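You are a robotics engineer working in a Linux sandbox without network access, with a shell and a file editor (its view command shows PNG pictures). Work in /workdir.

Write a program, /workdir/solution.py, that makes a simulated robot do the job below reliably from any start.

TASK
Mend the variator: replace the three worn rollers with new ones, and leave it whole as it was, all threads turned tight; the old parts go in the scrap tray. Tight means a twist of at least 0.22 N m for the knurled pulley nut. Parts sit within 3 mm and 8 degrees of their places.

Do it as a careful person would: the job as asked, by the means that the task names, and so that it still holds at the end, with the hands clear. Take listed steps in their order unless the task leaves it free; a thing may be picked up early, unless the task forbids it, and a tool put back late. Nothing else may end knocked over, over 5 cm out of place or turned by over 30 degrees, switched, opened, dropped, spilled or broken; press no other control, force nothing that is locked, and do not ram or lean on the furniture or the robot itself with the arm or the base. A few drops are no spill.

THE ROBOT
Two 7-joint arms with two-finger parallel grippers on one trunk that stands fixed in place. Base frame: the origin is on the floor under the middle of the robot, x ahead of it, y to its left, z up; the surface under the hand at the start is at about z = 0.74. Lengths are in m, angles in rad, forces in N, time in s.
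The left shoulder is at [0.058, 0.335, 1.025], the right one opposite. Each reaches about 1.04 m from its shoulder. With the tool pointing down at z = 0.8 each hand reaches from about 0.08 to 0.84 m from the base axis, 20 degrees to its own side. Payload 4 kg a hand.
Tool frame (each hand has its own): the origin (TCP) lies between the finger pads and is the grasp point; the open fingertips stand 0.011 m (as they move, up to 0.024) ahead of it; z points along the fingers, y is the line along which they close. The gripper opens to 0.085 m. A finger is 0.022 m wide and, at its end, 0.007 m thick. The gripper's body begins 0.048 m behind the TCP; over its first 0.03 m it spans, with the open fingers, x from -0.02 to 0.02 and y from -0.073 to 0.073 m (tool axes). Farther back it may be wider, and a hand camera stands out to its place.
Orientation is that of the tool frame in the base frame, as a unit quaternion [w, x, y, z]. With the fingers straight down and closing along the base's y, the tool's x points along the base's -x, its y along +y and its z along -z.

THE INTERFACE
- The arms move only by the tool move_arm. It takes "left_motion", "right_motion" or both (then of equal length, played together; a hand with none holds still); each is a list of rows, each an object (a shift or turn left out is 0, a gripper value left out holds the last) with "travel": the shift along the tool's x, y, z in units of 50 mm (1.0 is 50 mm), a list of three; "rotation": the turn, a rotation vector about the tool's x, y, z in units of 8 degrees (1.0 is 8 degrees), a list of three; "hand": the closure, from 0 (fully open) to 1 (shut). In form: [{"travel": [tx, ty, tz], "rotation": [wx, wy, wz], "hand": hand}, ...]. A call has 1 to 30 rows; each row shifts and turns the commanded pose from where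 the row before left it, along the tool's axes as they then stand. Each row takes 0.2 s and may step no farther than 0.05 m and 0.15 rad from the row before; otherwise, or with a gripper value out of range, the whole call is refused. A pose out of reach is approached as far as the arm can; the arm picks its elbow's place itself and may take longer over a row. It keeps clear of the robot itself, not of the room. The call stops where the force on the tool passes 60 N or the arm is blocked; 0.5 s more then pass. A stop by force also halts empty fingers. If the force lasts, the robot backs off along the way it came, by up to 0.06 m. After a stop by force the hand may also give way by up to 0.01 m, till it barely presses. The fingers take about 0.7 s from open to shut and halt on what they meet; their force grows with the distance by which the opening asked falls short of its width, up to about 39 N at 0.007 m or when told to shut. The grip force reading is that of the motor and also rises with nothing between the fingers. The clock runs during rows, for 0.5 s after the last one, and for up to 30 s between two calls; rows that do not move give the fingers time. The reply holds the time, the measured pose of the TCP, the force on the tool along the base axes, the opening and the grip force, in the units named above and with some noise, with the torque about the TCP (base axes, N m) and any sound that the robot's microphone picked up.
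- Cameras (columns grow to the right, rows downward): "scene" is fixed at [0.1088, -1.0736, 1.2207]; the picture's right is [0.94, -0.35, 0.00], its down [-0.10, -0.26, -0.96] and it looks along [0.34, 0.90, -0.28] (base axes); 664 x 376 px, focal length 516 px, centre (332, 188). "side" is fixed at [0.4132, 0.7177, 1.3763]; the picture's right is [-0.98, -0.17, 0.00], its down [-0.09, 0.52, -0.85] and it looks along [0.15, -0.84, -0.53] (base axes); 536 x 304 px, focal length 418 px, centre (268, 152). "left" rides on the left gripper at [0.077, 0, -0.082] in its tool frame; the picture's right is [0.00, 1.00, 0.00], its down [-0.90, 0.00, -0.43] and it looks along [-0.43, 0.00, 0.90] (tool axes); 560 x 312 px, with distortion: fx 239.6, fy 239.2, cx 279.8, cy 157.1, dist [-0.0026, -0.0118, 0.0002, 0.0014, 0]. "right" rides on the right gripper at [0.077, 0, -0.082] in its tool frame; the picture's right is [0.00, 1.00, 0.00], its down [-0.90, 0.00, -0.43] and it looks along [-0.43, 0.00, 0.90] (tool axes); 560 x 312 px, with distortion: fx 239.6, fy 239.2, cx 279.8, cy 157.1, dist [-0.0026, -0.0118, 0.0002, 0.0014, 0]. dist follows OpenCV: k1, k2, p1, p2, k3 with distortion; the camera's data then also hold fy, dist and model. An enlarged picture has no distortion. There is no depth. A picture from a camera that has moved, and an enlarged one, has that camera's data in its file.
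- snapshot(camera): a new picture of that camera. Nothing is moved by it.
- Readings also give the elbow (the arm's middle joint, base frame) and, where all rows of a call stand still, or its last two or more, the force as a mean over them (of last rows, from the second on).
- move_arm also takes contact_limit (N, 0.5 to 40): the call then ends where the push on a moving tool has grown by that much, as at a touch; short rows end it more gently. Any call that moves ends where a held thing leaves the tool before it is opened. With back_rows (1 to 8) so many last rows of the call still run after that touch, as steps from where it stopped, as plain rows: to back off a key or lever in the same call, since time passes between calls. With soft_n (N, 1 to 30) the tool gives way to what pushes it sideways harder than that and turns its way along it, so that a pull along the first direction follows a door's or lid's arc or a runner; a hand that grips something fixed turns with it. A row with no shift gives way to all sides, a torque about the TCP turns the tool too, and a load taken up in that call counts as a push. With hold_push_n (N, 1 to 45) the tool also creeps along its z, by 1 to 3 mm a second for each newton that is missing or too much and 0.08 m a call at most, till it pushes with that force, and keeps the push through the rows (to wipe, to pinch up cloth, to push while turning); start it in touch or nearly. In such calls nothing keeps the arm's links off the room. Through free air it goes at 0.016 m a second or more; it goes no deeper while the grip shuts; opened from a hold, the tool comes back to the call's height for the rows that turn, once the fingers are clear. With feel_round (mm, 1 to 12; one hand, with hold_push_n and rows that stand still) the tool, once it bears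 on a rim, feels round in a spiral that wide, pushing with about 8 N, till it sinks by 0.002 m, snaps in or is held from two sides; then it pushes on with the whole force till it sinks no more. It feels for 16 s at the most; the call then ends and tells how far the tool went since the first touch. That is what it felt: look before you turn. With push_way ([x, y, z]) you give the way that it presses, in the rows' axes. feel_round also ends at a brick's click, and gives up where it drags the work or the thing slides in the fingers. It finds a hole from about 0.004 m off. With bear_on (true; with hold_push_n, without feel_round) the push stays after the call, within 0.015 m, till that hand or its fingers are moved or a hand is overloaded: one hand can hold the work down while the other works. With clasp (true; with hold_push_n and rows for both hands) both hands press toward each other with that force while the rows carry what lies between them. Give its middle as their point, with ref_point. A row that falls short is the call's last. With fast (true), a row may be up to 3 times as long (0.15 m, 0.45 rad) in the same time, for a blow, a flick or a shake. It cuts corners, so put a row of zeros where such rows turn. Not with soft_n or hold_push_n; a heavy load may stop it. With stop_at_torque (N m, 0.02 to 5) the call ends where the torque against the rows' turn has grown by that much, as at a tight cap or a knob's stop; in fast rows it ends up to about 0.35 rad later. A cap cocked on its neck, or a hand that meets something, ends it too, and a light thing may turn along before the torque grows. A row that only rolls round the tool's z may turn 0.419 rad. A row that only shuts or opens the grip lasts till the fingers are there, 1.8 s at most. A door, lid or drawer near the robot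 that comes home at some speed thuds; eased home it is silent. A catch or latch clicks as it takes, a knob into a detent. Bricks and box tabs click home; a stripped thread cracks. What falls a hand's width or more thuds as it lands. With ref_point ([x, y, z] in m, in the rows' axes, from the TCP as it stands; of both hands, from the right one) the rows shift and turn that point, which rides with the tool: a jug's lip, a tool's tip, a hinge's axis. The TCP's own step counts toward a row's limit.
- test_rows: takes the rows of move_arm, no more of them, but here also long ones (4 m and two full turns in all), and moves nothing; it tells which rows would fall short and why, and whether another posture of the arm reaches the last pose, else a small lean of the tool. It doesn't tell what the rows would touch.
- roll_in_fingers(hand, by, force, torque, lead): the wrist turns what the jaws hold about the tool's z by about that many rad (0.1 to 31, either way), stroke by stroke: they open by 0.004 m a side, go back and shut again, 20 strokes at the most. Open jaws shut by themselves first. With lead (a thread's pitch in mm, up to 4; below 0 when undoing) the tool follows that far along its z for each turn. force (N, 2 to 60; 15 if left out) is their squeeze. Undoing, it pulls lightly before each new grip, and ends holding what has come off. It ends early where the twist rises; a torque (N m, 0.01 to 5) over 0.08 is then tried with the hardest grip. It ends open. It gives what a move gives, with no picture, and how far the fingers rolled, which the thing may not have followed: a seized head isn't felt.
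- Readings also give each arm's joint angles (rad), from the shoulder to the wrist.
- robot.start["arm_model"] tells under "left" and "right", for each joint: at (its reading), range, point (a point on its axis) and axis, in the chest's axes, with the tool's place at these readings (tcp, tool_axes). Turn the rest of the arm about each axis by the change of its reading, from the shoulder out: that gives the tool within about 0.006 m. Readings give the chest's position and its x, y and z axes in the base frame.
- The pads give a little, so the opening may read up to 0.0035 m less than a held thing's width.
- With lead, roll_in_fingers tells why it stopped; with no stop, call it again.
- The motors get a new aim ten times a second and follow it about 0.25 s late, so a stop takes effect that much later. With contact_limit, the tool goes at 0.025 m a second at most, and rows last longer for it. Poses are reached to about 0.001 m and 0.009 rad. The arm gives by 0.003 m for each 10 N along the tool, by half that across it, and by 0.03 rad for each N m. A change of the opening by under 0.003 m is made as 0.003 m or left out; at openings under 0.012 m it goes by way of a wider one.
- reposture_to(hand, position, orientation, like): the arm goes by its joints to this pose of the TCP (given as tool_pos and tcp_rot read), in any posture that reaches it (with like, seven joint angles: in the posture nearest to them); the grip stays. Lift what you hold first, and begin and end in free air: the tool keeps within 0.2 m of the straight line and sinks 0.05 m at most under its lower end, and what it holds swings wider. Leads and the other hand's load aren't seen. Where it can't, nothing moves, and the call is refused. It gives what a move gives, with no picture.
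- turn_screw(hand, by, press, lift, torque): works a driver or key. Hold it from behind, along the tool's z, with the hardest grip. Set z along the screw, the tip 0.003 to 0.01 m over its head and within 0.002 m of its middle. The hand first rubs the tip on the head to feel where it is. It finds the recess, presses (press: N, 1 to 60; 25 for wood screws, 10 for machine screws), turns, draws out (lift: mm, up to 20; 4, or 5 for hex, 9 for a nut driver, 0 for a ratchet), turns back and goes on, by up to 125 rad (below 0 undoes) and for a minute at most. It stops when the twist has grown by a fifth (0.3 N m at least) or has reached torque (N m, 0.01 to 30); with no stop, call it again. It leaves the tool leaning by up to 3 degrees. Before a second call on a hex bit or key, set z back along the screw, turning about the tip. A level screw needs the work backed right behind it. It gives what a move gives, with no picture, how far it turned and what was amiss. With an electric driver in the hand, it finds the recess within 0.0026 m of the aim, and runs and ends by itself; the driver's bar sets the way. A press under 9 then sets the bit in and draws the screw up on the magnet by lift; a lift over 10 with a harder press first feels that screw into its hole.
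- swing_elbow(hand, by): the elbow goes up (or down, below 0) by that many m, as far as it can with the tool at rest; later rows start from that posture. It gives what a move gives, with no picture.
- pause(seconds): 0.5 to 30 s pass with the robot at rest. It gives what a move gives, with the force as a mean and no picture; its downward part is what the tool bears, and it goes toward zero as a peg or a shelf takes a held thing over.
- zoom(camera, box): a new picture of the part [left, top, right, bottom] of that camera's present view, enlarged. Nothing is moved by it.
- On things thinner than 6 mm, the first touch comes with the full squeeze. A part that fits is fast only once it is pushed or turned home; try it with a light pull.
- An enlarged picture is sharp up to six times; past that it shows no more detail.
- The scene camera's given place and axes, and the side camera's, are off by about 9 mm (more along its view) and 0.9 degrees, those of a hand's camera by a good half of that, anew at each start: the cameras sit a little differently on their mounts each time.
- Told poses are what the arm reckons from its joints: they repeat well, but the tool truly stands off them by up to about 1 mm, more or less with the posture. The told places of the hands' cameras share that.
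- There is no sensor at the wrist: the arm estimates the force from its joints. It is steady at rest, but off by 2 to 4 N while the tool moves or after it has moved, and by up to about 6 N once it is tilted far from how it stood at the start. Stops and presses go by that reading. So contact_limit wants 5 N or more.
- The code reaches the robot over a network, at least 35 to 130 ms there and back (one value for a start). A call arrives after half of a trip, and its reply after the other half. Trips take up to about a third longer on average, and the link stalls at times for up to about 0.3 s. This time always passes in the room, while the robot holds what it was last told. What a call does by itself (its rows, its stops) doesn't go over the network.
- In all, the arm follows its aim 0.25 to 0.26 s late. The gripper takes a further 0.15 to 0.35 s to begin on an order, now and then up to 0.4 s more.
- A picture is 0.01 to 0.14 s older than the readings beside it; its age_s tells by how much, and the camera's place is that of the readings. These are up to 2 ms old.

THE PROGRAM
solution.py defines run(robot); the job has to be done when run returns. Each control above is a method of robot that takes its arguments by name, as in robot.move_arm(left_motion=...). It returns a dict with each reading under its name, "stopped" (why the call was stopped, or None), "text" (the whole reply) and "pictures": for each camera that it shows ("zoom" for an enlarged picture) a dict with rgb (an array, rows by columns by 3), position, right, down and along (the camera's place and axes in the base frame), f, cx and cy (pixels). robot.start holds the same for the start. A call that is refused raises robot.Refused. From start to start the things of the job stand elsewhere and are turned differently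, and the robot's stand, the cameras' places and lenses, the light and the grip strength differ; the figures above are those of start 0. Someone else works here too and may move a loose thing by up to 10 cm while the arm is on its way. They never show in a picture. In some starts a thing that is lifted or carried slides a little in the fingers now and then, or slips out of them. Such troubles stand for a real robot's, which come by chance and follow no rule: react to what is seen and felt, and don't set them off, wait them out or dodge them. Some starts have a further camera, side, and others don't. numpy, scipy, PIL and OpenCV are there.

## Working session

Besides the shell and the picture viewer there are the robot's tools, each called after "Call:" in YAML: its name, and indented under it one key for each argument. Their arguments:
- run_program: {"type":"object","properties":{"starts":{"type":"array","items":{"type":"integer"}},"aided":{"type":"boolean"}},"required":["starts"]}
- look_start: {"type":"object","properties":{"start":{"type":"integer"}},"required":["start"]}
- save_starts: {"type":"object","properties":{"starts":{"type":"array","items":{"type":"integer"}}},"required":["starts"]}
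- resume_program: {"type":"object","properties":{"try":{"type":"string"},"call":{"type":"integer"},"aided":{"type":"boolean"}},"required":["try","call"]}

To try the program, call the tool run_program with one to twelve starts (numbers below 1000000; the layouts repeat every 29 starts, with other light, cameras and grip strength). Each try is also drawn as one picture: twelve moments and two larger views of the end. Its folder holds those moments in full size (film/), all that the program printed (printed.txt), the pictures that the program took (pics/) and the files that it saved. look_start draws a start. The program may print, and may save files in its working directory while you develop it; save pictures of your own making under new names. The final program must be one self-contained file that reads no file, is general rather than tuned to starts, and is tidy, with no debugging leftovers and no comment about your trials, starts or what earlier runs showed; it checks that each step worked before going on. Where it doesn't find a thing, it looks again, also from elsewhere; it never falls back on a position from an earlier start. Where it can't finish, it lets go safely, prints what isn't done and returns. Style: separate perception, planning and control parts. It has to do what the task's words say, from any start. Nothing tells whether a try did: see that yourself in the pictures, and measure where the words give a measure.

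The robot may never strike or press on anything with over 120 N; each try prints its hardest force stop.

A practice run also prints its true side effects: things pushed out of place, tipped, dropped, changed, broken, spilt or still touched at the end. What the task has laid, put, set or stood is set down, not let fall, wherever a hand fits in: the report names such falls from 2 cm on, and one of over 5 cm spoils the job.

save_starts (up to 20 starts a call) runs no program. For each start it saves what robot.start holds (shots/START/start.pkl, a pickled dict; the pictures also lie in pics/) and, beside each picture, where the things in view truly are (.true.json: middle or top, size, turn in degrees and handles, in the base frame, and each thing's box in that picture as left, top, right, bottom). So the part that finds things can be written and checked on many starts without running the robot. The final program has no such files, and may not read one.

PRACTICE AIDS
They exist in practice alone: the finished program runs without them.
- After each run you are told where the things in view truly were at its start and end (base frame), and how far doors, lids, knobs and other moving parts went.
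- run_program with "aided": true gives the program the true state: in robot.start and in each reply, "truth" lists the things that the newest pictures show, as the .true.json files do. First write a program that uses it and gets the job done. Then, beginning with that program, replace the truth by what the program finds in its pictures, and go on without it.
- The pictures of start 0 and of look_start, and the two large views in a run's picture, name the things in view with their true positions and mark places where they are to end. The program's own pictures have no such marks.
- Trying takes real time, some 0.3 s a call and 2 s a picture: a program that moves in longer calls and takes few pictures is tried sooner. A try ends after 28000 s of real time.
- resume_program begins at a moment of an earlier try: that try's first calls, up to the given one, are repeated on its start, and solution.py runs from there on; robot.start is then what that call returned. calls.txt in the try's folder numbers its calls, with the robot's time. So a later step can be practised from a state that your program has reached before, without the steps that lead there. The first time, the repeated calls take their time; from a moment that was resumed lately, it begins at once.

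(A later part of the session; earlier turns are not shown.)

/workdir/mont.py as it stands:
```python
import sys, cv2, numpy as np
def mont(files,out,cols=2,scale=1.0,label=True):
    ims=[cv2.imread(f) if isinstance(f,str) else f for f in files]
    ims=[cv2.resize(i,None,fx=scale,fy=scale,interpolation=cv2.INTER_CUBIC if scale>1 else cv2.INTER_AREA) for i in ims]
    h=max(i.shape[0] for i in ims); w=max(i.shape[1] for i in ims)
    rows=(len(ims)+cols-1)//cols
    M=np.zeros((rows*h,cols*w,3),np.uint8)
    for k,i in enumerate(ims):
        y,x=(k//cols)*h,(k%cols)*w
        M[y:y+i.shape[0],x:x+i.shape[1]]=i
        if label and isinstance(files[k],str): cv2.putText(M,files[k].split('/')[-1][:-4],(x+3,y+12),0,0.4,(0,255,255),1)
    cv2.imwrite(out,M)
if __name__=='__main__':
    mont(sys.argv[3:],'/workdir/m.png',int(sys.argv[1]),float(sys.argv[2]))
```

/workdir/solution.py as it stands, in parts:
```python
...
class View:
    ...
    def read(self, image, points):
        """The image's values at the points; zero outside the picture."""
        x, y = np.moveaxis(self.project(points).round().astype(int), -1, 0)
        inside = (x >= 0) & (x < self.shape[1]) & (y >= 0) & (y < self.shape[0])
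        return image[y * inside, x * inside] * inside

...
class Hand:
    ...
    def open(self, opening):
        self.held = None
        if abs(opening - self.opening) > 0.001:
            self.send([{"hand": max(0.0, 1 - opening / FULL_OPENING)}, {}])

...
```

Call:
run_program:
  starts: [159,160,161,162,163,164,165,166,167,168,169,170]

```text
start 159: the program ran to its end; ended at 853 s after 277 calls; force stops 0; side effects: none; picture: runs/053_start159/film.png
truly, at the start (base frame, m): blue roller middle [0.625, 0.206, 0.751], turned 128.0 degrees; blue roller middle [0.569, 0.017, 0.751], turned 28.0 degrees; yellow roller middle [0.66, 0.148, 0.801], turned 90.0 degrees; blue roller middle [0.549, 0.089, 0.751], turned 47.0 degrees; yellow roller middle [0.627, 0.091, 0.801], turned -150.0 degrees; ramp plate middle [0.661, 0.11, 0.822], turned -90.0 degrees; knurled pulley nut middle [0.66, 0.11, 0.838], turned -90.0 degrees; worn roller middle [0.627, 0.129, 0.801], turned 150.0 degrees; scrap tray top [0.688, -0.087, 0.744], turned -83.0 degrees; roller cradle middle [0.59, -0.11, 0.745], turned -90.0 degrees; scrap tray middle [0.688, -0.087, 0.754], turned -83.0 degrees
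truly, at the end (base frame, m): blue roller middle [0.628, 0.128, 0.801], turned -30.0 degrees; blue roller middle [0.661, 0.072, 0.801], turned -90.0 degrees; yellow roller middle [0.66, 0.148, 0.801], turned 90.0 degrees; blue roller middle [0.693, 0.129, 0.801], turned 30.0 degrees; ramp plate middle [0.661, 0.11, 0.822], turned -90.0 degrees; knurled pulley nut middle [0.66, 0.11, 0.838], turned 68.0 degrees; worn roller middle [0.686, -0.094, 0.756], turned -67.0 degrees; worn roller middle [0.706, -0.059, 0.755], turned -1.0 degrees; worn roller middle [0.668, -0.061, 0.755], turned -158.0 degrees; scrap tray top [0.688, -0.087, 0.744], turned -83.0 degrees; roller cradle middle [0.73, 0.33, 0.745], turned -90.0 degrees

start 160: the program ran to its end; ended at 930 s after 343 calls; force stops 0; side effects: none; picture: runs/053_start160/film.png
truly, at the start (base frame, m): blue roller middle [0.643, -0.199, 0.751], turned 93.0 degrees; blue roller middle [0.798, 0.009, 0.751], turned 162.0 degrees; yellow roller middle [0.66, 0.148, 0.801], turned 90.0 degrees; blue roller middle [0.565, -0.008, 0.751], turned 166.0 degrees; yellow roller middle [0.627, 0.091, 0.801], turned -150.0 degrees; ramp plate middle [0.66, 0.11, 0.822], turned -90.0 degrees; knurled pulley nut middle [0.66, 0.11, 0.838], turned -90.0 degrees; worn roller middle [0.627, 0.129, 0.801], turned 150.0 degrees; scrap tray top [0.69, -0.052, 0.744], turned -94.0 degrees; roller cradle middle [0.59, -0.11, 0.745], turned -90.0 degrees
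truly, at the end (base frame, m): blue roller middle [0.628, 0.129, 0.801], turned 150.0 degrees; blue roller middle [0.66, 0.072, 0.801], turned 90.0 degrees; yellow roller middle [0.66, 0.148, 0.801], turned 90.0 degrees; blue roller middle [0.693, 0.129, 0.801], turned -150.0 degrees; ramp plate middle [0.661, 0.11, 0.822], turned -90.0 degrees; knurled pulley nut middle [0.66, 0.11, 0.838], turned 50.0 degrees; worn roller middle [0.69, -0.069, 0.755], turned -67.0 degrees; worn roller middle [0.672, -0.027, 0.755], turned 0.0 degrees; worn roller middle [0.714, -0.025, 0.755], turned -180.0 degrees; scrap tray top [0.69, -0.052, 0.744], turned -94.0 degrees; roller cradle middle [0.73, 0.33, 0.745], turned -90.0 degrees
Trying again: the nut slipped out of the fingers.
Trying again: the new roller does not go in.

start 161: the program ran to its end; ended at 852 s after 277 calls; force stops 0; side effects: none; picture: runs/053_start161/film.png
truly, at the start (base frame, m): blue roller middle [0.669, 0.218, 0.751], turned -56.0 degrees; blue roller middle [0.554, 0.022, 0.751], turned -9.0 degrees; yellow roller middle [0.66, 0.148, 0.801], turned 90.0 degrees; blue roller middle [0.498, 0.098, 0.751], turned 1.0 degrees; yellow roller middle [0.627, 0.091, 0.801], turned -150.0 degrees; ramp plate middle [0.66, 0.11, 0.822], turned -90.0 degrees; knurled pulley nut middle [0.66, 0.11, 0.838], turned -90.0 degrees; worn roller middle [0.627, 0.129, 0.801], turned 150.0 degrees; scrap tray top [0.687, -0.088, 0.744], turned -100.0 degrees; roller cradle middle [0.59, -0.11, 0.745], turned -90.0 degrees
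truly, at the end (base frame, m): blue roller middle [0.66, 0.072, 0.801], turned -91.0 degrees; blue roller middle [0.627, 0.129, 0.801], turned -30.0 degrees; yellow roller middle [0.66, 0.148, 0.801], turned 90.0 degrees; blue roller middle [0.693, 0.13, 0.801], turned 29.0 degrees; yellow roller middle [0.627, 0.091, 0.801], turned -150.0 degrees; ramp plate middle [0.661, 0.111, 0.822], turned -89.0 degrees; knurled pulley nut middle [0.66, 0.11, 0.838], turned -106.0 degrees; worn roller middle [0.696, -0.101, 0.756], turned -22.0 degrees; worn roller middle [0.694, -0.065, 0.755], turned -68.0 degrees; worn roller middle [0.666, -0.099, 0.755], turned 157.0 degrees; scrap tray top [0.687, -0.088, 0.744], turned -100.0 degrees; roller cradle middle [0.73, 0.33, 0.745], turned -90.0 degrees

start 162: the program ran to its end; ended at 924 s after 333 calls; force stops 0; side effects: none; picture: runs/053_start162/film.png
truly, at the start (base frame, m): blue roller middle [0.534, -0.15, 0.751], turned 33.0 degrees; blue roller middle [0.651, -0.127, 0.751], turned -112.0 degrees; blue roller middle [0.513, 0.197, 0.751], turned 99.0 degrees; yellow roller middle [0.627, 0.141, 0.801], turned -150.0 degrees; ramp plate middle [0.66, 0.16, 0.822], turned -90.0 degrees; knurled pulley nut middle [0.66, 0.16, 0.838], turned -90.0 degrees; worn roller middle [0.66, 0.122, 0.801], turned -90.0 degrees; scrap tray top [0.674, -0.028, 0.744], turned -84.0 degrees; roller cradle middle [0.59, -0.06, 0.745], turned -90.0 degrees; scrap tray middle [0.674, -0.028, 0.754], turned -84.0 degrees; roller cradle middle [0.73, 0.38, 0.745], turned -90.0 degrees
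truly, at the end (base frame, m): blue roller middle [0.628, 0.179, 0.801], turned -30.0 degrees; yellow roller middle [0.693, 0.141, 0.801], turned -30.0 degrees; blue roller middle [0.66, 0.122, 0.801], turned 90.0 degrees; blue roller middle [0.693, 0.18, 0.801], turned -150.0 degrees; yellow roller middle [0.627, 0.141, 0.801], turned -150.0 degrees; ramp plate middle [0.66, 0.161, 0.822], turned 30.0 degrees; knurled pulley nut middle [0.66, 0.16, 0.838], turned -122.0 degrees; worn roller middle [0.658, -0.058, 0.755], turned 0.0 degrees; worn roller middle [0.693, 0.0, 0.755], turned 22.0 degrees; worn roller middle [0.652, -0.004, 0.755], turned -158.0 degrees; scrap tray top [0.674, -0.028, 0.744], turned -84.0 degrees; roller cradle middle [0.73, 0.38, 0.745], turned -90.0 degrees
Trying again: the plate slipped out of the fingers.
Trying again: the plate slipped out of the fingers.
Trying again: the new roller has been moved.
Trying again: the new roller is not where it was.

start 163: the program ran to its end; ended at 829 s after 284 calls; force stops 0; side effects: none; picture: runs/053_start163/film.png
truly, at the start (base frame, m): blue roller middle [0.594, 0.172, 0.751], turned 165.0 degrees; blue roller middle [0.403, 0.045, 0.751], turned -100.0 degrees; blue roller middle [0.498, -0.01, 0.751], turned 150.0 degrees; yellow roller middle [0.577, 0.041, 0.801], turned -150.0 degrees; ramp plate middle [0.61, 0.06, 0.822], turned -90.0 degrees; knurled pulley nut middle [0.61, 0.06, 0.838], turned -90.0 degrees; worn roller middle [0.61, 0.022, 0.801], turned -90.0 degrees; worn roller middle [0.577, 0.079, 0.801], turned 150.0 degrees; scrap tray top [0.64, -0.113, 0.744], turned -92.0 degrees; roller cradle middle [0.54, -0.16, 0.745],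 turned -90.0 degrees; roller cradle middle [0.68, 0.28, 0.745], turned -90.0 degrees; scrap tray middle [0.64, -0.113, 0.754], turned -92.0 degrees
truly, at the end (base frame, m): blue roller middle [0.61, 0.022, 0.801], turned 90.0 degrees; blue roller middle [0.642, 0.079, 0.801], turned 31.0 degrees; blue roller middle [0.578, 0.079, 0.801], turned 151.0 degrees; yellow roller middle [0.577, 0.041, 0.801], turned -150.0 degrees; ramp plate middle [0.611, 0.06, 0.822], turned -90.0 degrees; knurled pulley nut middle [0.61, 0.06, 0.838], turned -143.0 degrees; worn roller middle [0.663, -0.114, 0.755], turned -23.0 degrees; worn roller middle [0.642, -0.07, 0.755], turned -90.0 degrees; worn roller middle [0.621, -0.099, 0.755], turned -158.0 degrees; scrap tray top [0.64, -0.113, 0.744], turned -92.0 degrees; roller cradle middle [0.68, 0.28, 0.745], turned -90.0 degrees

start 164: the program ran to its end; ended at 851 s after 294 calls; force stops 0; side effects: none; picture: runs/053_start164/film.png
truly, at the start (base frame, m): blue roller middle [0.503, -0.028, 0.752], turned -36.0 degrees; blue roller middle [0.581, -0.162, 0.751], turned -100.0 degrees; blue roller middle [0.7, 0.097, 0.751], turned -27.0 degrees; yellow roller middle [0.627, 0.191, 0.801], turned -150.0 degrees; ramp plate middle [0.661, 0.21, 0.822], turned -90.0 degrees; knurled pulley nut middle [0.66, 0.21, 0.838], turned -90.0 degrees; worn roller middle [0.66, 0.172, 0.801], turned -90.0 degrees; scrap tray top [0.693, -0.033, 0.744], turned -98.0 degrees; roller cradle middle [0.591, -0.004, 0.745], turned -101.0 degrees; roller cradle middle [0.73, 0.43, 0.745], turned -90.0 degrees
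truly, at the end (base frame, m): blue roller middle [0.694, 0.23, 0.801], turned 30.0 degrees; blue roller middle [0.627, 0.229, 0.801], turned -30.0 degrees; blue roller middle [0.66, 0.172, 0.801], turned 90.0 degrees; yellow roller middle [0.627, 0.191, 0.801], turned -150.0 degrees; ramp plate middle [0.66, 0.21, 0.822], turned -90.0 degrees; knurled pulley nut middle [0.66, 0.21, 0.838], turned -113.0 degrees; worn roller middle [0.715, -0.036, 0.755], turned -22.0 degrees; worn roller middle [0.699, 0.01, 0.755], turned 68.0 degrees; worn roller middle [0.674, -0.031, 0.755], turned 158.0 degrees; scrap tray top [0.693, -0.033, 0.744], turned -98.0 degrees; roller cradle middle [0.73, 0.43, 0.745], turned -90.0 degrees
Trying again: the new roller has been moved.
Trying again: the new roller is not where it was.

start 165: the program ran to its end; ended at 842 s after 283 calls; force stops 0; side effects: none; picture: runs/053_start165/film.png
truly, at the start (base frame, m): blue roller middle [0.513, -0.014, 0.751], turned 71.0 degrees; blue roller middle [0.408, -0.125, 0.751], turned -171.0 degrees; blue roller middle [0.49, 0.077, 0.751], turned -154.0 degrees; yellow roller middle [0.577, 0.041, 0.801], turned -150.0 degrees; ramp plate middle [0.611, 0.06, 0.822], turned -90.0 degrees; knurled pulley nut middle [0.61, 0.06, 0.838], turned -90.0 degrees; worn roller middle [0.61, 0.022, 0.801], turned -90.0 degrees; scrap tray top [0.627, -0.106, 0.744], turned -101.0 degrees; roller cradle middle [0.54, -0.16, 0.745], turned -90.0 degrees; scrap tray middle [0.627, -0.106, 0.754], turned -101.0 degrees; roller cradle middle [0.73, -0.16, 0.745], turned -90.0 degrees
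truly, at the end (base frame, m): blue roller middle [0.577, 0.078, 0.801], turned 150.0 degrees; yellow roller middle [0.643, 0.041, 0.801], turned -30.0 degrees; blue roller middle [0.61, 0.022, 0.801], turned 90.0 degrees; blue roller middle [0.643, 0.079, 0.801], turned -150.0 degrees; yellow roller middle [0.577, 0.041, 0.801], turned -150.0 degrees; ramp plate middle [0.611, 0.06, 0.822], turned -90.0 degrees; knurled pulley nut middle [0.61, 0.06, 0.838], turned -100.0 degrees; worn roller middle [0.606, -0.116, 0.755], turned 0.0 degrees; worn roller middle [0.636, -0.065, 0.755], turned 68.0 degrees; worn roller middle [0.631, -0.093, 0.755], turned 68.0 degrees; scrap tray top [0.627, -0.106, 0.744], turned -101.0 degrees; roller cradle middle [0.68, 0.28, 0.745], turned -90.0 degrees

start 166: the program ran to its end; ended at 840 s after 276 calls; force stops 0; side effects: none; picture: runs/053_start166/film.png
truly, at the start (base frame, m): blue roller middle [0.635, 0.044, 0.751], turned -20.0 degrees; blue roller middle [0.405, -0.061, 0.751], turned 31.0 degrees; yellow roller middle [0.66, 0.198, 0.801], turned 90.0 degrees; blue roller middle [0.54, -0.209, 0.751], turned 62.0 degrees; yellow roller middle [0.627, 0.141, 0.801], turned -150.0 degrees; ramp plate middle [0.66, 0.16, 0.822], turned -90.0 degrees; knurled pulley nut middle [0.66, 0.16, 0.838], turned -90.0 degrees; worn roller middle [0.627, 0.179, 0.801], turned 150.0 degrees; scrap tray top [0.686, -0.062, 0.744], turned -96.0 degrees; roller cradle middle [0.59, -0.06, 0.745], turned -90.0 degrees; scrap tray middle [0.686, -0.062, 0.754], turned -96.0 degrees; roller cradle middle [0.78, -0.06, 0.745], turned -90.0 degrees
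truly, at the end (base frame, m): blue roller middle [0.628, 0.179, 0.801], turned -30.0 degrees; blue roller middle [0.693, 0.179, 0.801], turned 30.0 degrees; yellow roller middle [0.66, 0.198, 0.801], turned 90.0 degrees; blue roller middle [0.66, 0.123, 0.801], turned 90.0 degrees; ramp plate middle [0.66, 0.16, 0.822], turned -90.0 degrees; knurled pulley nut middle [0.66, 0.16, 0.838], turned 57.0 degrees; worn roller middle [0.667, -0.074, 0.755], turned 0.0 degrees; worn roller middle [0.67, -0.032, 0.755], turned 1.0 degrees; worn roller middle [0.69, -0.05, 0.755], turned 135.0 degrees; scrap tray top [0.686, -0.062, 0.744], turned -96.0 degrees; roller cradle middle [0.73, 0.38, 0.745], turned -90.0 degrees

start 167: the program ran to its end; ended at 936 s after 319 calls; force stops 0; side effects: none; picture: runs/053_start167/film.png
truly, at the start (base frame, m): blue roller middle [0.746, 0.073, 0.751], turned 163.0 degrees; blue roller middle [0.407, -0.159, 0.749], turned 3.0 degrees; yellow roller middle [0.61, 0.098, 0.801], turned 90.0 degrees; blue roller middle [0.502, 0.16, 0.751], turned 80.0 degrees; yellow roller middle [0.577, 0.041, 0.801], turned -150.0 degrees; ramp plate middle [0.611, 0.06, 0.822], turned -90.0 degrees; knurled pulley nut middle [0.61, 0.06, 0.838], turned -90.0 degrees; worn roller middle [0.61, 0.022, 0.801], turned -90.0 degrees; worn roller middle [0.577, 0.079, 0.801], turned 150.0 degrees; scrap tray top [0.646, -0.167, 0.744], turned -90.0 degrees; scrap tray middle [0.646, -0.167, 0.754], turned -90.0 degrees; roller cradle middle [0.417, -0.062, 0.745], turned -104.0 degrees; roller cradle middle [0.73, -0.16, 0.745], turned -90.0 degrees
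truly, at the end (base frame, m): blue roller middle [0.61, 0.023, 0.801], turned 90.0 degrees; yellow roller middle [0.643, 0.041, 0.801], turned -30.0 degrees; blue roller middle [0.576, 0.079, 0.801], turned 150.0 degrees; yellow roller middle [0.61, 0.098, 0.801], turned 90.0 degrees; blue roller middle [0.643, 0.078, 0.801], turned -150.0 degrees; yellow roller middle [0.577, 0.041, 0.801], turned -150.0 degrees; ramp plate middle [0.61, 0.06, 0.822], turned -90.0 degrees; knurled pulley nut middle [0.61, 0.06, 0.838], turned -128.0 degrees; worn roller middle [0.658, -0.177, 0.756], turned -23.0 degrees; worn roller middle [0.647, -0.141, 0.755], turned -68.0 degrees; worn roller middle [0.617, -0.182, 0.756], turned 180.0 degrees; scrap tray top [0.646, -0.167, 0.744], turned -90.0 degrees; roller cradle middle [0.68, 0.28, 0.745], turned -90.0 degrees
Trying again: the place for the worn roller is not free.

start 168: the program ran to its end; ended at 896 s after 316 calls; force stops 0; side effects: none; picture: runs/053_start168/film.png
truly, at the start (base frame, m): blue roller middle [0.763, 0.049, 0.751], turned -88.0 degrees; blue roller middle [0.789, -0.041, 0.751], turned 25.0 degrees; blue roller middle [0.753, -0.134, 0.751], turned 5.0 degrees; yellow roller middle [0.627, -0.059, 0.801], turned -150.0 degrees; ramp plate middle [0.661, -0.04, 0.822], turned -90.0 degrees; knurled pulley nut middle [0.66, -0.04, 0.838], turned -90.0 degrees; worn roller middle [0.66, -0.078, 0.801], turned -90.0 degrees; worn roller middle [0.627, -0.021, 0.801], turned 150.0 degrees; scrap tray top [0.511, -0.073, 0.744], turned -64.0 degrees; roller cradle middle [0.59, -0.26, 0.745], turned -90.0 degrees; scrap tray middle [0.511, -0.073, 0.754], turned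 -64.0 degrees; roller cradle middle [0.78, -0.26, 0.745], turned -90.0 degrees
truly, at the end (base frame, m): blue roller middle [0.661, -0.077, 0.801], turned 90.0 degrees; yellow roller middle [0.693, -0.059, 0.801], turned -30.0 degrees; blue roller middle [0.628, -0.021, 0.801], turned -30.0 degrees; blue roller middle [0.692, -0.021, 0.801], turned 30.0 degrees; yellow roller middle [0.627, -0.059, 0.801], turned -150.0 degrees; ramp plate middle [0.66, -0.04, 0.822], turned -90.0 degrees; knurled pulley nut middle [0.66, -0.04, 0.838], turned -119.0 degrees; worn roller middle [0.505, -0.107, 0.755], turned -135.0 degrees; worn roller middle [0.543, -0.088, 0.755], turned 22.0 degrees; worn roller middle [0.524, -0.052, 0.755], turned -157.0 degrees; scrap tray top [0.511, -0.073, 0.744], turned -64.0 degrees; roller cradle middle [0.59, -0.26, 0.745], turned -90.0 degrees; roller cradle middle [0.78, -0.26, 0.745], turned -90.0 degrees
Trying again: the new roller slipped out of the fingers.

start 169: the program ran to its end; ended at 860 s after 276 calls; force stops 0; side effects: none; picture: runs/053_start169/film.png
truly, at the start (base frame, m): blue roller middle [0.524, -0.216, 0.751], turned 77.0 degrees; yellow roller middle [0.693, 0.041, 0.801], turned -30.0 degrees; blue roller middle [0.634, 0.175, 0.751], turned 49.0 degrees; blue roller middle [0.48, -0.098, 0.751], turned 25.0 degrees; yellow roller middle [0.627, 0.041, 0.801], turned -150.0 degrees; ramp plate middle [0.66, 0.06, 0.822], turned -90.0 degrees; knurled pulley nut middle [0.66, 0.06, 0.838], turned -90.0 degrees; worn roller middle [0.66, 0.022, 0.801], turned -90.0 degrees; scrap tray top [0.671, -0.186, 0.744], turned 87.0 degrees; roller cradle middle [0.59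, -0.16, 0.745], turned -90.0 degrees; scrap tray middle [0.671, -0.186, 0.754], turned 87.0 degrees
truly, at the end (base frame, m): blue roller middle [0.66, 0.023, 0.801], turned 90.0 degrees; yellow roller middle [0.693, 0.041, 0.801], turned -30.0 degrees; blue roller middle [0.694, 0.079, 0.801], turned 30.0 degrees; blue roller middle [0.627, 0.079, 0.801], turned -30.0 degrees; yellow roller middle [0.627, 0.041, 0.801], turned -150.0 degrees; ramp plate middle [0.66, 0.061, 0.822], turned -91.0 degrees; knurled pulley nut middle [0.66, 0.06, 0.838], turned -127.0 degrees; worn roller middle [0.693, -0.172, 0.755], turned -22.0 degrees; worn roller middle [0.666, -0.143, 0.756], turned 113.0 degrees; worn roller middle [0.652, -0.185, 0.755], turned -179.0 degrees; scrap tray top [0.671, -0.186, 0.744], turned 87.0 degrees; roller cradle middle [0.73, 0.28, 0.745], turned -90.0 degrees

start 170: the program ran to its end; ended at 859 s after 284 calls; force stops 0; side effects: none; picture: runs/053_start170/film.png
truly, at the start (base frame, m): blue roller middle [0.55, 0.076, 0.751], turned 82.0 degrees; blue roller middle [0.68, -0.162, 0.751], turned 90.0 degrees; blue roller middle [0.536, -0.172, 0.751], turned -6.0 degrees; yellow roller middle [0.627, 0.141, 0.801], turned -150.0 degrees; ramp plate middle [0.661, 0.16, 0.822], turned -90.0 degrees; knurled pulley nut middle [0.66, 0.16, 0.838], turned -90.0 degrees; worn roller middle [0.66, 0.122, 0.801], turned -90.0 degrees; worn roller middle [0.627, 0.179, 0.801], turned 150.0 degrees; scrap tray top [0.683, -0.011, 0.744], turned -73.0 degrees; roller cradle middle [0.59, -0.06, 0.745], turned -90.0 degrees; scrap tray middle [0.683, -0.011, 0.754], turned -73.0 degrees
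truly, at the end (base frame, m): blue roller middle [0.693, 0.179, 0.801], turned -150.0 degrees; yellow roller middle [0.693, 0.141, 0.801], turned -30.0 degrees; blue roller middle [0.661, 0.122, 0.801], turned -90.0 degrees; blue roller middle [0.628, 0.179, 0.801], turned -30.0 degrees; yellow roller middle [0.627, 0.141, 0.801], turned -150.0 degrees; ramp plate middle [0.661, 0.16, 0.822], turned -90.0 degrees; knurled pulley nut middle [0.66, 0.16, 0.838], turned -108.0 degrees; worn roller middle [0.669, -0.03, 0.755], turned -134.0 degrees; worn roller middle [0.698, 0.022, 0.755], turned 23.0 degrees; worn roller middle [0.657, 0.01, 0.755], turned -157.0 degrees; scrap tray top [0.683, -0.011, 0.744], turned -73.0 degrees; roller cradle middle [0.73, 0.38, 0.745], turned -90.0 degrees
```

```bash
cd /workdir; f=$(ls runs/053_start162/pics/*_zoom.png | sort -V | tail -6); python3 mont.py 3 0.9 $f
```

```text
(no output)
```

View /workdir/m.png

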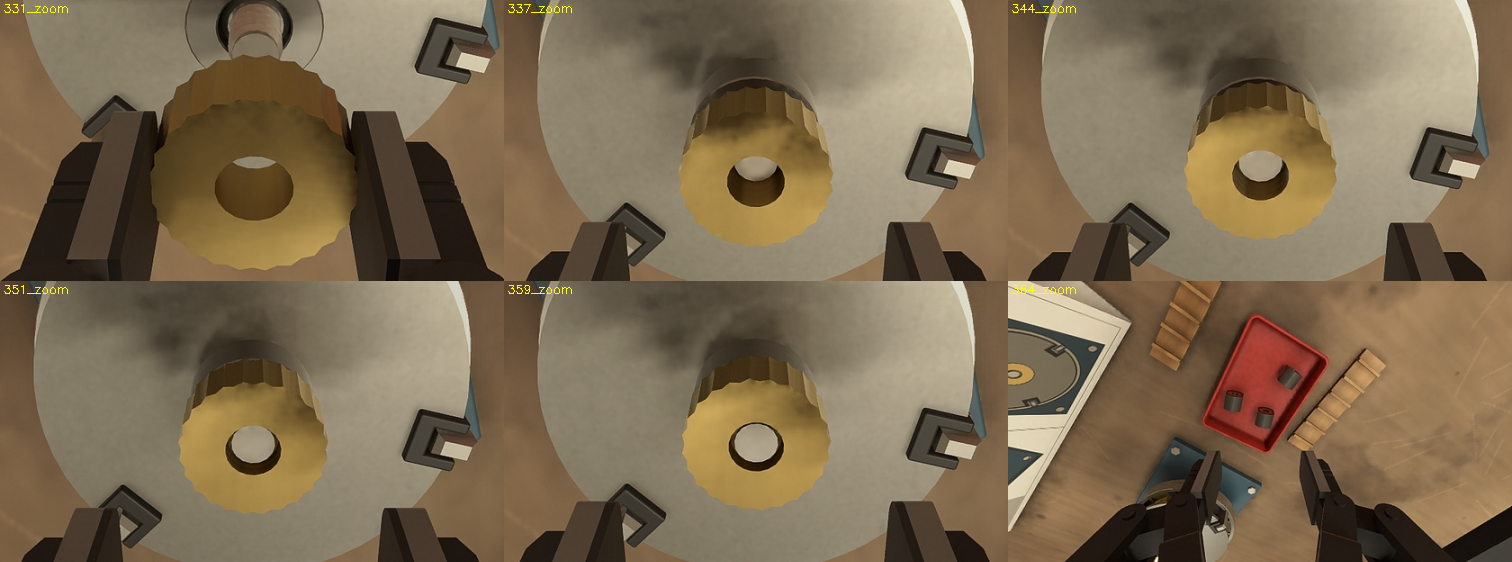

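Call:
run_program:
  starts: [171,172,173,174,175,176,177,178,179,180,181,182]

```text
start 171: the program ran to its end; ended at 850 s after 276 calls; force stops 0; side effects: none; picture: runs/054_start171/film.png
truly, at the start (base frame, m): blue roller middle [0.577, -0.182, 0.751], turned -79.0 degrees; yellow roller middle [0.693, 0.141, 0.801], turned -30.0 degrees; blue roller middle [0.525, 0.015, 0.751], turned 108.0 degrees; blue roller middle [0.511, 0.163, 0.751], turned 27.0 degrees; yellow roller middle [0.627, 0.141, 0.801], turned -150.0 degrees; ramp plate middle [0.66, 0.16, 0.822], turned -90.0 degrees; knurled pulley nut middle [0.66, 0.16, 0.838], turned -90.0 degrees; worn roller middle [0.66, 0.122, 0.801], turned -90.0 degrees; scrap tray top [0.69, -0.084, 0.744], turned -79.0 degrees; roller cradle middle [0.59, -0.06, 0.745], turned -90.0 degrees; scrap tray middle [0.69, -0.084, 0.754], turned -79.0 degrees; roller cradle middle [0.78, -0.06, 0.745], turned -90.0 degrees
truly, at the end (base frame, m): blue roller middle [0.66, 0.123, 0.801], turned -90.0 degrees; blue roller middle [0.627, 0.179, 0.801], turned 150.0 degrees; blue roller middle [0.692, 0.179, 0.801], turned 30.0 degrees; yellow roller middle [0.627, 0.141, 0.801], turned -150.0 degrees; ramp plate middle [0.66, 0.16, 0.822], turned -90.0 degrees; knurled pulley nut middle [0.66, 0.16, 0.838], turned -123.0 degrees; worn roller middle [0.705, -0.093, 0.756], turned 0.0 degrees; worn roller middle [0.706, -0.049, 0.755], turned 0.0 degrees; worn roller middle [0.668, -0.059, 0.755], turned -158.0 degrees; scrap tray top [0.69, -0.084, 0.744], turned -79.0 degrees; roller cradle middle [0.73, 0.38, 0.745], turned -90.0 degrees

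start 172: the program ran to its end; ended at 908 s after 317 calls; force stops 0; side effects: none; picture: runs/054_start172/film.png
truly, at the start (base frame, m): blue roller middle [0.626, -0.208, 0.751], turned 6.0 degrees; blue roller middle [0.643, 0.062, 0.751], turned 155.0 degrees; blue roller middle [0.408, 0.092, 0.751], turned 86.0 degrees; yellow roller middle [0.627, 0.141, 0.801], turned -150.0 degrees; ramp plate middle [0.66, 0.16, 0.822], turned -90.0 degrees; knurled pulley nut middle [0.66, 0.16, 0.838], turned -90.0 degrees; worn roller middle [0.66, 0.122, 0.801], turned -90.0 degrees; worn roller middle [0.627, 0.179, 0.801], turned 150.0 degrees; scrap tray top [0.698, -0.033, 0.744], turned -92.0 degrees; roller cradle middle [0.59, -0.06, 0.745], turned -90.0 degrees; roller cradle middle [0.73, 0.38, 0.745], turned -90.0 degrees; scrap tray middle [0.698, -0.033, 0.754], turned -92.0 degrees
truly, at the end (base frame, m): blue roller middle [0.66, 0.123, 0.801], turned 90.0 degrees; blue roller middle [0.628, 0.18, 0.801], turned -29.0 degrees; blue roller middle [0.693, 0.179, 0.801], turned -150.0 degrees; yellow roller middle [0.627, 0.141, 0.801], turned -150.0 degrees; ramp plate middle [0.661, 0.16, 0.822], turned -90.0 degrees; knurled pulley nut middle [0.66, 0.16, 0.838], turned -116.0 degrees; worn roller middle [0.679, -0.046, 0.755], turned 0.0 degrees; worn roller middle [0.683, -0.006, 0.755], turned 0.0 degrees; worn roller middle [0.72, -0.006, 0.755], turned -180.0 degrees; scrap tray top [0.698, -0.033, 0.744], turned -92.0 degrees; roller cradle middle [0.73, 0.38, 0.745], turned -90.0 degrees
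Trying again: the nut slipped out of the fingers.

start 173: the program ran to its end; ended at 847 s after 268 calls; force stops 0; side effects: none; picture: runs/054_start173/film.png
truly, at the start (base frame, m): blue roller middle [0.722, -0.213, 0.751], turned 134.0 degrees; blue roller middle [0.723, 0.246, 0.751], turned 151.0 degrees; yellow roller middle [0.71, 0.148, 0.801], turned 90.0 degrees; blue roller middle [0.527, 0.046, 0.751], turned -18.0 degrees; yellow roller middle [0.677, 0.091, 0.801], turned -150.0 degrees; ramp plate middle [0.711, 0.11, 0.822], turned -90.0 degrees; knurled pulley nut middle [0.71, 0.11, 0.838], turned -90.0 degrees; worn roller middle [0.71, 0.072, 0.801], turned -90.0 degrees; worn roller middle [0.677, 0.129, 0.801], turned 150.0 degrees; scrap tray top [0.726, -0.109, 0.744], turned -81.0 degrees; roller cradle middle [0.64, -0.11, 0.745], turned -90.0 degrees; scrap tray middle [0.726, -0.109, 0.754], turned -81.0 degrees
truly, at the end (base frame, m): blue roller middle [0.71, 0.072, 0.801], turned 90.0 degrees; yellow roller middle [0.743, 0.091, 0.801], turned -30.0 degrees; blue roller middle [0.678, 0.129, 0.801], turned 150.0 degrees; yellow roller middle [0.71, 0.148, 0.801], turned 90.0 degrees; blue roller middle [0.743, 0.129, 0.801], turned 30.0 degrees; yellow roller middle [0.677, 0.091, 0.801], turned -150.0 degrees; ramp plate middle [0.711, 0.11, 0.822], turned -90.0 degrees; knurled pulley nut middle [0.71, 0.11, 0.838], turned -92.0 degrees; worn roller middle [0.749, -0.121, 0.755], turned -21.0 degrees; worn roller middle [0.718, -0.076, 0.756], turned -67.0 degrees; worn roller middle [0.725, -0.11, 0.755], turned 113.0 degrees; scrap tray top [0.726, -0.109, 0.744], turned -81.0 degrees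; roller cradle middle [0.78, 0.33, 0.745], turned -90.0 degrees

start 174: the program ran to its end; ended at 842 s after 286 calls; force stops 0; side effects: none; picture: runs/054_start174/film.png
truly, at the start (base frame, m): blue roller middle [0.551, 0.081, 0.751], turned 71.0 degrees; blue roller middle [0.798, -0.014, 0.751], turned 172.0 degrees; yellow roller middle [0.66, 0.098, 0.801], turned 90.0 degrees; blue roller middle [0.418, -0.157, 0.751], turned -13.0 degrees; yellow roller middle [0.627, 0.041, 0.801], turned -150.0 degrees; ramp plate middle [0.661, 0.06, 0.822], turned -90.0 degrees; knurled pulley nut middle [0.66, 0.06, 0.838], turned -90.0 degrees; worn roller middle [0.66, 0.022, 0.801], turned -90.0 degrees; worn roller middle [0.627, 0.079, 0.801], turned 150.0 degrees; scrap tray top [0.696, -0.126, 0.744], turned -94.0 degrees; roller cradle middle [0.59, -0.16, 0.745], turned -90.0 degrees; scrap tray middle [0.696, -0.126, 0.754], turned -94.0 degrees
truly, at the end (base frame, m): blue roller middle [0.693, 0.079, 0.801], turned -150.0 degrees; blue roller middle [0.659, 0.022, 0.801], turned 90.0 degrees; yellow roller middle [0.66, 0.098, 0.801], turned 90.0 degrees; blue roller middle [0.628, 0.079, 0.801], turned -30.0 degrees; yellow roller middle [0.627, 0.041, 0.801], turned -150.0 degrees; ramp plate middle [0.661, 0.06, 0.822], turned -90.0 degrees; knurled pulley nut middle [0.66, 0.06, 0.838], turned -54.0 degrees; worn roller middle [0.696, -0.154, 0.755], turned -67.0 degrees; worn roller middle [0.679, -0.096, 0.755], turned 1.0 degrees; worn roller middle [0.698, -0.112, 0.755], turned 135.0 degrees; scrap tray top [0.696, -0.126, 0.744], turned -94.0 degrees; roller cradle middle [0.73, 0.28, 0.745],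 turned -90.0 degrees
Trying again: the nut has been moved.
Trying again: the nut is not where it was.

start 175: the program ran to its end; ended at 885 s after 303 calls; force stops 0; side effects: none; picture: runs/054_start175/film.png
truly, at the start (base frame, m): blue roller middle [0.465, -0.079, 0.751], turned -81.0 degrees; blue roller middle [0.725, 0.151, 0.751], turned -142.0 degrees; yellow roller middle [0.61, 0.148, 0.801], turned 90.0 degrees; blue roller middle [0.522, 0.063, 0.751], turned -66.0 degrees; yellow roller middle [0.577, 0.091, 0.801], turned -150.0 degrees; ramp plate middle [0.61, 0.11, 0.822], turned -90.0 degrees; knurled pulley nut middle [0.61, 0.11, 0.838], turned -90.0 degrees; worn roller middle [0.61, 0.072, 0.801], turned -90.0 degrees; worn roller middle [0.577, 0.129, 0.801], turned 150.0 degrees; scrap tray top [0.636, -0.138, 0.744], turned -91.0 degrees; roller cradle middle [0.54, -0.11, 0.745], turned -90.0 degrees; scrap tray middle [0.636, -0.138, 0.754], turned -91.0 degrees; roller cradle middle [0.73, -0.11, 0.745], turned -90.0 degrees
truly, at the end (base frame, m): blue roller middle [0.577, 0.129, 0.801], turned -30.0 degrees; blue roller middle [0.611, 0.073, 0.801], turned 90.0 degrees; yellow roller middle [0.61, 0.148, 0.801], turned 90.0 degrees; blue roller middle [0.644, 0.129, 0.801], turned 30.0 degrees; yellow roller middle [0.577, 0.091, 0.801], turned -150.0 degrees; ramp plate middle [0.61, 0.11, 0.822], turned -89.0 degrees; knurled pulley nut middle [0.61, 0.11, 0.838], turned -116.0 degrees; worn roller middle [0.618, -0.152, 0.755], turned 0.0 degrees; worn roller middle [0.62, -0.112, 0.755], turned 0.0 degrees; worn roller middle [0.658, -0.11, 0.755], turned 180.0 degrees; scrap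 tray top [0.636, -0.138, 0.744], turned -91.0 degrees; roller cradle middle [0.68, 0.33, 0.745], turned -90.0 degrees

start 176: the program ran to its end; ended at 852 s after 280 calls; force stops 0; side effects: none; picture: runs/054_start176/film.png
truly, at the start (base frame, m): blue roller middle [0.518, 0.109, 0.752], turned -7.0 degrees; yellow roller middle [0.643, 0.091, 0.801], turned -30.0 degrees; blue roller middle [0.4, -0.059, 0.751], turned 81.0 degrees; blue roller middle [0.464, -0.003, 0.751], turned -47.0 degrees; yellow roller middle [0.577, 0.091, 0.801], turned -150.0 degrees; ramp plate middle [0.611, 0.11, 0.822], turned -90.0 degrees; knurled pulley nut middle [0.61, 0.11, 0.838], turned -90.0 degrees; worn roller middle [0.61, 0.072, 0.801], turned -90.0 degrees; scrap tray top [0.638, -0.12, 0.744], turned -102.0 degrees; roller cradle middle [0.54, -0.11, 0.745], turned -90.0 degrees; scrap tray middle [0.638, -0.12, 0.754], turned -102.0 degrees; roller cradle middle [0.73, -0.11, 0.745], turned -90.0 degrees
truly, at the end (base frame, m): blue roller middle [0.642, 0.129, 0.801], turned 31.0 degrees; yellow roller middle [0.643, 0.091, 0.801], turned -30.0 degrees; blue roller middle [0.577, 0.129, 0.801], turned 151.0 degrees; blue roller middle [0.61, 0.071, 0.801], turned -89.0 degrees; yellow roller middle [0.577, 0.091, 0.801], turned -150.0 degrees; ramp plate middle [0.611, 0.11, 0.822], turned -90.0 degrees; knurled pulley nut middle [0.61, 0.11, 0.838], turned -113.0 degrees; worn roller middle [0.661, -0.124, 0.755], turned -23.0 degrees; worn roller middle [0.649, -0.078, 0.755], turned 68.0 degrees; worn roller middle [0.62, -0.118, 0.755], turned 158.0 degrees; scrap tray top [0.638, -0.12, 0.744], turned -102.0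 degrees; roller cradle middle [0.68, 0.33, 0.745], turned -90.0 degrees

start 177: the program ran to its end; ended at 842 s after 273 calls; force stops 0; side effects: none; picture: runs/054_start177/film.png
truly, at the start (base frame, m): blue roller middle [0.4, 0.062, 0.751], turned -32.0 degrees; blue roller middle [0.731, 0.202, 0.751], turned 28.0 degrees; blue roller middle [0.577, -0.117, 0.751], turned -158.0 degrees; yellow roller middle [0.577, 0.191, 0.801], turned -150.0 degrees; ramp plate middle [0.611, 0.21, 0.822], turned -90.0 degrees; knurled pulley nut middle [0.61, 0.21, 0.838], turned -90.0 degrees; worn roller middle [0.61, 0.172, 0.801], turned -90.0 degrees; scrap tray top [0.635, -0.004, 0.744], turned -107.0 degrees; roller cradle middle [0.54, -0.01, 0.745], turned -90.0 degrees; scrap tray middle [0.635, -0.004, 0.754], turned -107.0 degrees; roller cradle middle [0.68, 0.43, 0.745], turned -90.0 degrees; roller cradle middle [0.73, -0.01, 0.745], turned -90.0 degrees
truly, at the end (base frame, m): blue roller middle [0.643, 0.229, 0.801], turned 30.0 degrees; yellow roller middle [0.643, 0.191, 0.801], turned -30.0 degrees; blue roller middle [0.577, 0.228, 0.801], turned -30.0 degrees; blue roller middle [0.61, 0.172, 0.801], turned 90.0 degrees; yellow roller middle [0.577, 0.191, 0.801], turned -150.0 degrees; ramp plate middle [0.61, 0.21, 0.822], turned -90.0 degrees; knurled pulley nut middle [0.61, 0.21, 0.838], turned -74.0 degrees; worn roller middle [0.655, -0.011, 0.755], turned -23.0 degrees; worn roller middle [0.647, 0.035, 0.755], turned 67.0 degrees; worn roller middle [0.616, 0.001, 0.755], turned 158.0 degrees; scrap tray top [0.635, -0.004, 0.744], turned -107.0 degrees; roller cradle middle [0.68, 0.43, 0.745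], turned -90.0 degrees

start 178: the program ran to its end; ended at 867 s after 282 calls; force stops 0; side effects: none; picture: runs/054_start178/film.png
truly, at the start (base frame, m): blue roller middle [0.516, -0.013, 0.751], turned -109.0 degrees; blue roller middle [0.632, 0.17, 0.751], turned -142.0 degrees; blue roller middle [0.548, 0.121, 0.751], turned -51.0 degrees; yellow roller middle [0.627, 0.041, 0.801], turned -150.0 degrees; ramp plate middle [0.661, 0.06, 0.822], turned -90.0 degrees; knurled pulley nut middle [0.66, 0.06, 0.838], turned -90.0 degrees; worn roller middle [0.66, 0.022, 0.801], turned -90.0 degrees; worn roller middle [0.627, 0.079, 0.801], turned 150.0 degrees; scrap tray top [0.668, -0.123, 0.744], turned -91.0 degrees; roller cradle middle [0.59, -0.16, 0.745], turned -90.0 degrees; roller cradle middle [0.73, 0.28, 0.745], turned -90.0 degrees; scrap tray middle [0.668, -0.123, 0.754], turned -91.0 degrees
truly, at the end (base frame, m): blue roller middle [0.628, 0.079, 0.801], turned -30.0 degrees; blue roller middle [0.66, 0.022, 0.801], turned -90.0 degrees; blue roller middle [0.692, 0.079, 0.801], turned 30.0 degrees; yellow roller middle [0.627, 0.041, 0.801], turned -150.0 degrees; ramp plate middle [0.661, 0.06, 0.822], turned -90.0 degrees; knurled pulley nut middle [0.66, 0.06, 0.838], turned 44.0 degrees; worn roller middle [0.681, -0.134, 0.756], turned -23.0 degrees; worn roller middle [0.67, -0.097, 0.755], turned -67.0 degrees; worn roller middle [0.65, -0.137, 0.755], turned 158.0 degrees; scrap tray top [0.668, -0.123, 0.744], turned -91.0 degrees; roller cradle middle [0.73, 0.28, 0.745], turned -90.0 degrees

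start 179: the program ran to its end; ended at 889 s after 297 calls; force stops 0; side effects: none; picture: runs/054_start179/film.png
truly, at the start (base frame, m): blue roller middle [0.563, 0.252, 0.751], turned 104.0 degrees; blue roller middle [0.481, 0.077, 0.751], turned 55.0 degrees; blue roller middle [0.689, 0.008, 0.751], turned 85.0 degrees; yellow roller middle [0.577, 0.091, 0.801], turned -150.0 degrees; ramp plate middle [0.611, 0.11, 0.822], turned -90.0 degrees; knurled pulley nut middle [0.61, 0.11, 0.838], turned -90.0 degrees; worn roller middle [0.61, 0.072, 0.801], turned -90.0 degrees; worn roller middle [0.577, 0.129, 0.801], turned 150.0 degrees; scrap tray top [0.643, -0.098, 0.744], turned -89.0 degrees; roller cradle middle [0.54, -0.11, 0.745], turned -90.0 degrees; scrap tray middle [0.643, -0.098, 0.754], turned -89.0 degrees; roller cradle middle [0.73, -0.11, 0.745], turned -90.0 degrees; roller cradle middle [0.68, 0.33, 0.745], turned -90.0 degrees
truly, at the end (base frame, m): blue roller middle [0.577, 0.128, 0.801], turned 150.0 degrees; blue roller middle [0.644, 0.129, 0.801], turned 30.0 degrees; blue roller middle [0.611, 0.073, 0.801], turned 90.0 degrees; yellow roller middle [0.577, 0.091, 0.801], turned -150.0 degrees; ramp plate middle [0.61, 0.11, 0.822], turned -90.0 degrees; knurled pulley nut middle [0.61, 0.11, 0.838], turned -115.0 degrees; worn roller middle [0.664, -0.07, 0.755], turned -23.0 degrees; worn roller middle [0.642, -0.058, 0.755], turned -91.0 degrees; worn roller middle [0.623, -0.098, 0.755], turned 157.0 degrees; scrap tray top [0.643, -0.098, 0.744], turned -89.0 degrees; roller cradle middle [0.68, 0.33, 0.745], turned -90.0 degrees
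Trying again: the new roller has been moved.
Trying again: the new roller is not where it was.

start 180: the program ran to its end; ended at 818 s after 272 calls; force stops 0; side effects: none; picture: runs/054_start180/film.png
truly, at the start (base frame, m): blue roller middle [0.755, -0.223, 0.751], turned 119.0 degrees; blue roller middle [0.516, -0.144, 0.751], turned -29.0 degrees; yellow roller middle [0.66, 0.148, 0.801], turned 90.0 degrees; blue roller middle [0.547, 0.064, 0.751], turned 77.0 degrees; yellow roller middle [0.627, 0.091, 0.801], turned -150.0 degrees; ramp plate middle [0.66, 0.11, 0.822], turned -90.0 degrees; knurled pulley nut middle [0.66, 0.11, 0.838], turned -90.0 degrees; worn roller middle [0.66, 0.072, 0.801], turned -90.0 degrees; worn roller middle [0.627, 0.129, 0.801], turned 150.0 degrees; scrap tray top [0.682, -0.119, 0.744], turned -93.0 degrees; roller cradle middle [0.59, -0.11, 0.745], turned -90.0 degrees; scrap tray middle [0.682, -0.119, 0.754], turned -93.0 degrees; roller cradle middle [0.78, -0.11, 0.745], turned -90.0 degrees
truly, at the end (base frame, m): blue roller middle [0.66, 0.071, 0.801], turned 90.0 degrees; blue roller middle [0.628, 0.129, 0.801], turned -30.0 degrees; yellow roller middle [0.66, 0.148, 0.801], turned 90.0 degrees; blue roller middle [0.693, 0.129, 0.801], turned -150.0 degrees; ramp plate middle [0.66, 0.11, 0.822], turned -90.0 degrees; knurled pulley nut middle [0.66, 0.11, 0.838], turned -104.0 degrees; worn roller middle [0.694, -0.131, 0.756], turned -22.0 degrees; worn roller middle [0.687, -0.092, 0.755], turned -45.0 degrees; worn roller middle [0.654, -0.129, 0.756], turned 158.0 degrees; scrap tray top [0.682, -0.119, 0.744], turned -93.0 degrees; roller cradle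 middle [0.73, 0.33, 0.745], turned -90.0 degrees

start 181: the program ran to its end; ended at 828 s after 282 calls; force stops 0; side effects: none; picture: runs/054_start181/film.png
truly, at the start (base frame, m): blue roller middle [0.596, 0.047, 0.751], turned -115.0 degrees; blue roller middle [0.414, -0.089, 0.751], turned 26.0 degrees; blue roller middle [0.538, -0.073, 0.751], turned 62.0 degrees; yellow roller middle [0.627, 0.141, 0.801], turned -150.0 degrees; ramp plate middle [0.66, 0.16, 0.822], turned -90.0 degrees; knurled pulley nut middle [0.66, 0.16, 0.838], turned -90.0 degrees; worn roller middle [0.66, 0.122, 0.801], turned -90.0 degrees; scrap tray top [0.683, -0.043, 0.744], turned -99.0 degrees; roller cradle middle [0.59, -0.06, 0.745], turned -90.0 degrees
truly, at the end (base frame, m): blue roller middle [0.628, 0.179, 0.801], turned -29.0 degrees; blue roller middle [0.693, 0.179, 0.801], turned 30.0 degrees; blue roller middle [0.66, 0.122, 0.801], turned 90.0 degrees; yellow roller middle [0.627, 0.141, 0.801], turned -150.0 degrees; ramp plate middle [0.661, 0.16, 0.822], turned -90.0 degrees; knurled pulley nut middle [0.66, 0.16, 0.838], turned -123.0 degrees; worn roller middle [0.705, -0.045, 0.755], turned -22.0 degrees; worn roller middle [0.69, -0.002, 0.755], turned 68.0 degrees; worn roller middle [0.666, -0.04, 0.755], turned 157.0 degrees; scrap tray top [0.683, -0.043, 0.744], turned -99.0 degrees; roller cradle middle [0.73, 0.38, 0.745], turned -90.0 degrees

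start 182: the program ran to its end; ended at 949 s after 299 calls; force stops 0; side effects: none; picture: runs/054_start182/film.png
truly, at the start (base frame, m): blue roller middle [0.439, 0.055, 0.751], turned -110.0 degrees; blue roller middle [0.76, 0.138, 0.751], turned -131.0 degrees; yellow roller middle [0.61, 0.148, 0.801], turned 90.0 degrees; blue roller middle [0.539, 0.009, 0.751], turned -158.0 degrees; yellow roller middle [0.577, 0.091, 0.801], turned -150.0 degrees; ramp plate middle [0.611, 0.11, 0.822], turned -90.0 degrees; knurled pulley nut middle [0.61, 0.11, 0.838], turned -90.0 degrees; worn roller middle [0.577, 0.129, 0.801], turned 150.0 degrees; scrap tray top [0.651, -0.083, 0.744], turned -89.0 degrees; roller cradle middle [0.54, -0.11, 0.745], turned -90.0 degrees; roller cradle middle [0.68, 0.33, 0.745], turned -90.0 degrees; scrap tray middle [0.651, -0.083, 0.754], turned -89.0 degrees; roller cradle middle [0.73, -0.11, 0.745], turned -90.0 degrees
truly, at the end (base frame, m): blue roller middle [0.644, 0.129, 0.801], turned 31.0 degrees; blue roller middle [0.61, 0.072, 0.801], turned 90.0 degrees; yellow roller middle [0.61, 0.148, 0.801], turned 90.0 degrees; blue roller middle [0.577, 0.129, 0.801], turned -29.0 degrees; ramp plate middle [0.611, 0.11, 0.822], turned -90.0 degrees; knurled pulley nut middle [0.61, 0.11, 0.838], turned 69.0 degrees; worn roller middle [0.671, -0.054, 0.755], turned -22.0 degrees; worn roller middle [0.65, -0.042, 0.755], turned -92.0 degrees; worn roller middle [0.632, -0.084, 0.755], turned 158.0 degrees; scrap tray top [0.651, -0.083, 0.744], turned -89.0 degrees; roller cradle middle [0.68, 0.33, 0.745], turned -90.0 degrees
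```

```bash
cd /workdir; cmp solution.py final_v3.py && cmp solution.py runs/054_start182/solution.py && cmp solution.py runs/052_start147/solution.py && echo same; cat runs/05[234]_*/printed.txt | sort | uniq -c; echo "tries with slips: $(grep -l slipped runs/05[234]_*/printed.txt | wc -l)"; echo "not done: $(grep -l 'Not done' runs/05[234]_*/printed.txt | wc -l)"; python3 - <<'E'
import ast,re
src=open('solution.py').read(); t=ast.parse(src)
names=[n.name for n in ast.walk(t) if isinstance(n,(ast.FunctionDef,ast.ClassDef))]
names+=[x.id for n in t.body if isinstance(n,ast.Assign) for tg in n.targets for x in ast.walk(tg) if isinstance(x,ast.Name)]
print("unused:",[n for n in set(names) if not n.startswith('__') and len(re.findall(r'\b'+n+r'\b',src))<2])
print("file access:",re.findall(r'(?<![.\w])open\((?!self)|imread|imwrite|np\.load|np\.save',src))
E
```

```text
same
      2 Trying again: the new roller does not go in.
      4 Trying again: the new roller has been moved.
      4 Trying again: the new roller is not where it was.
      2 Trying again: the new roller slipped out of the fingers.
      1 Trying again: the nut has been moved.
      1 Trying again: the nut has slid down without catching its thread.
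      1 Trying again: the nut is not where it was.
      6 Trying again: the nut slipped out of the fingers.
      3 Trying again: the place for the worn roller is not free.
      1 Trying again: the plate does not go in.
      2 Trying again: the plate slipped out of the fingers.
tries with slips: 8
not done: 0
unused: []
file access: []
```

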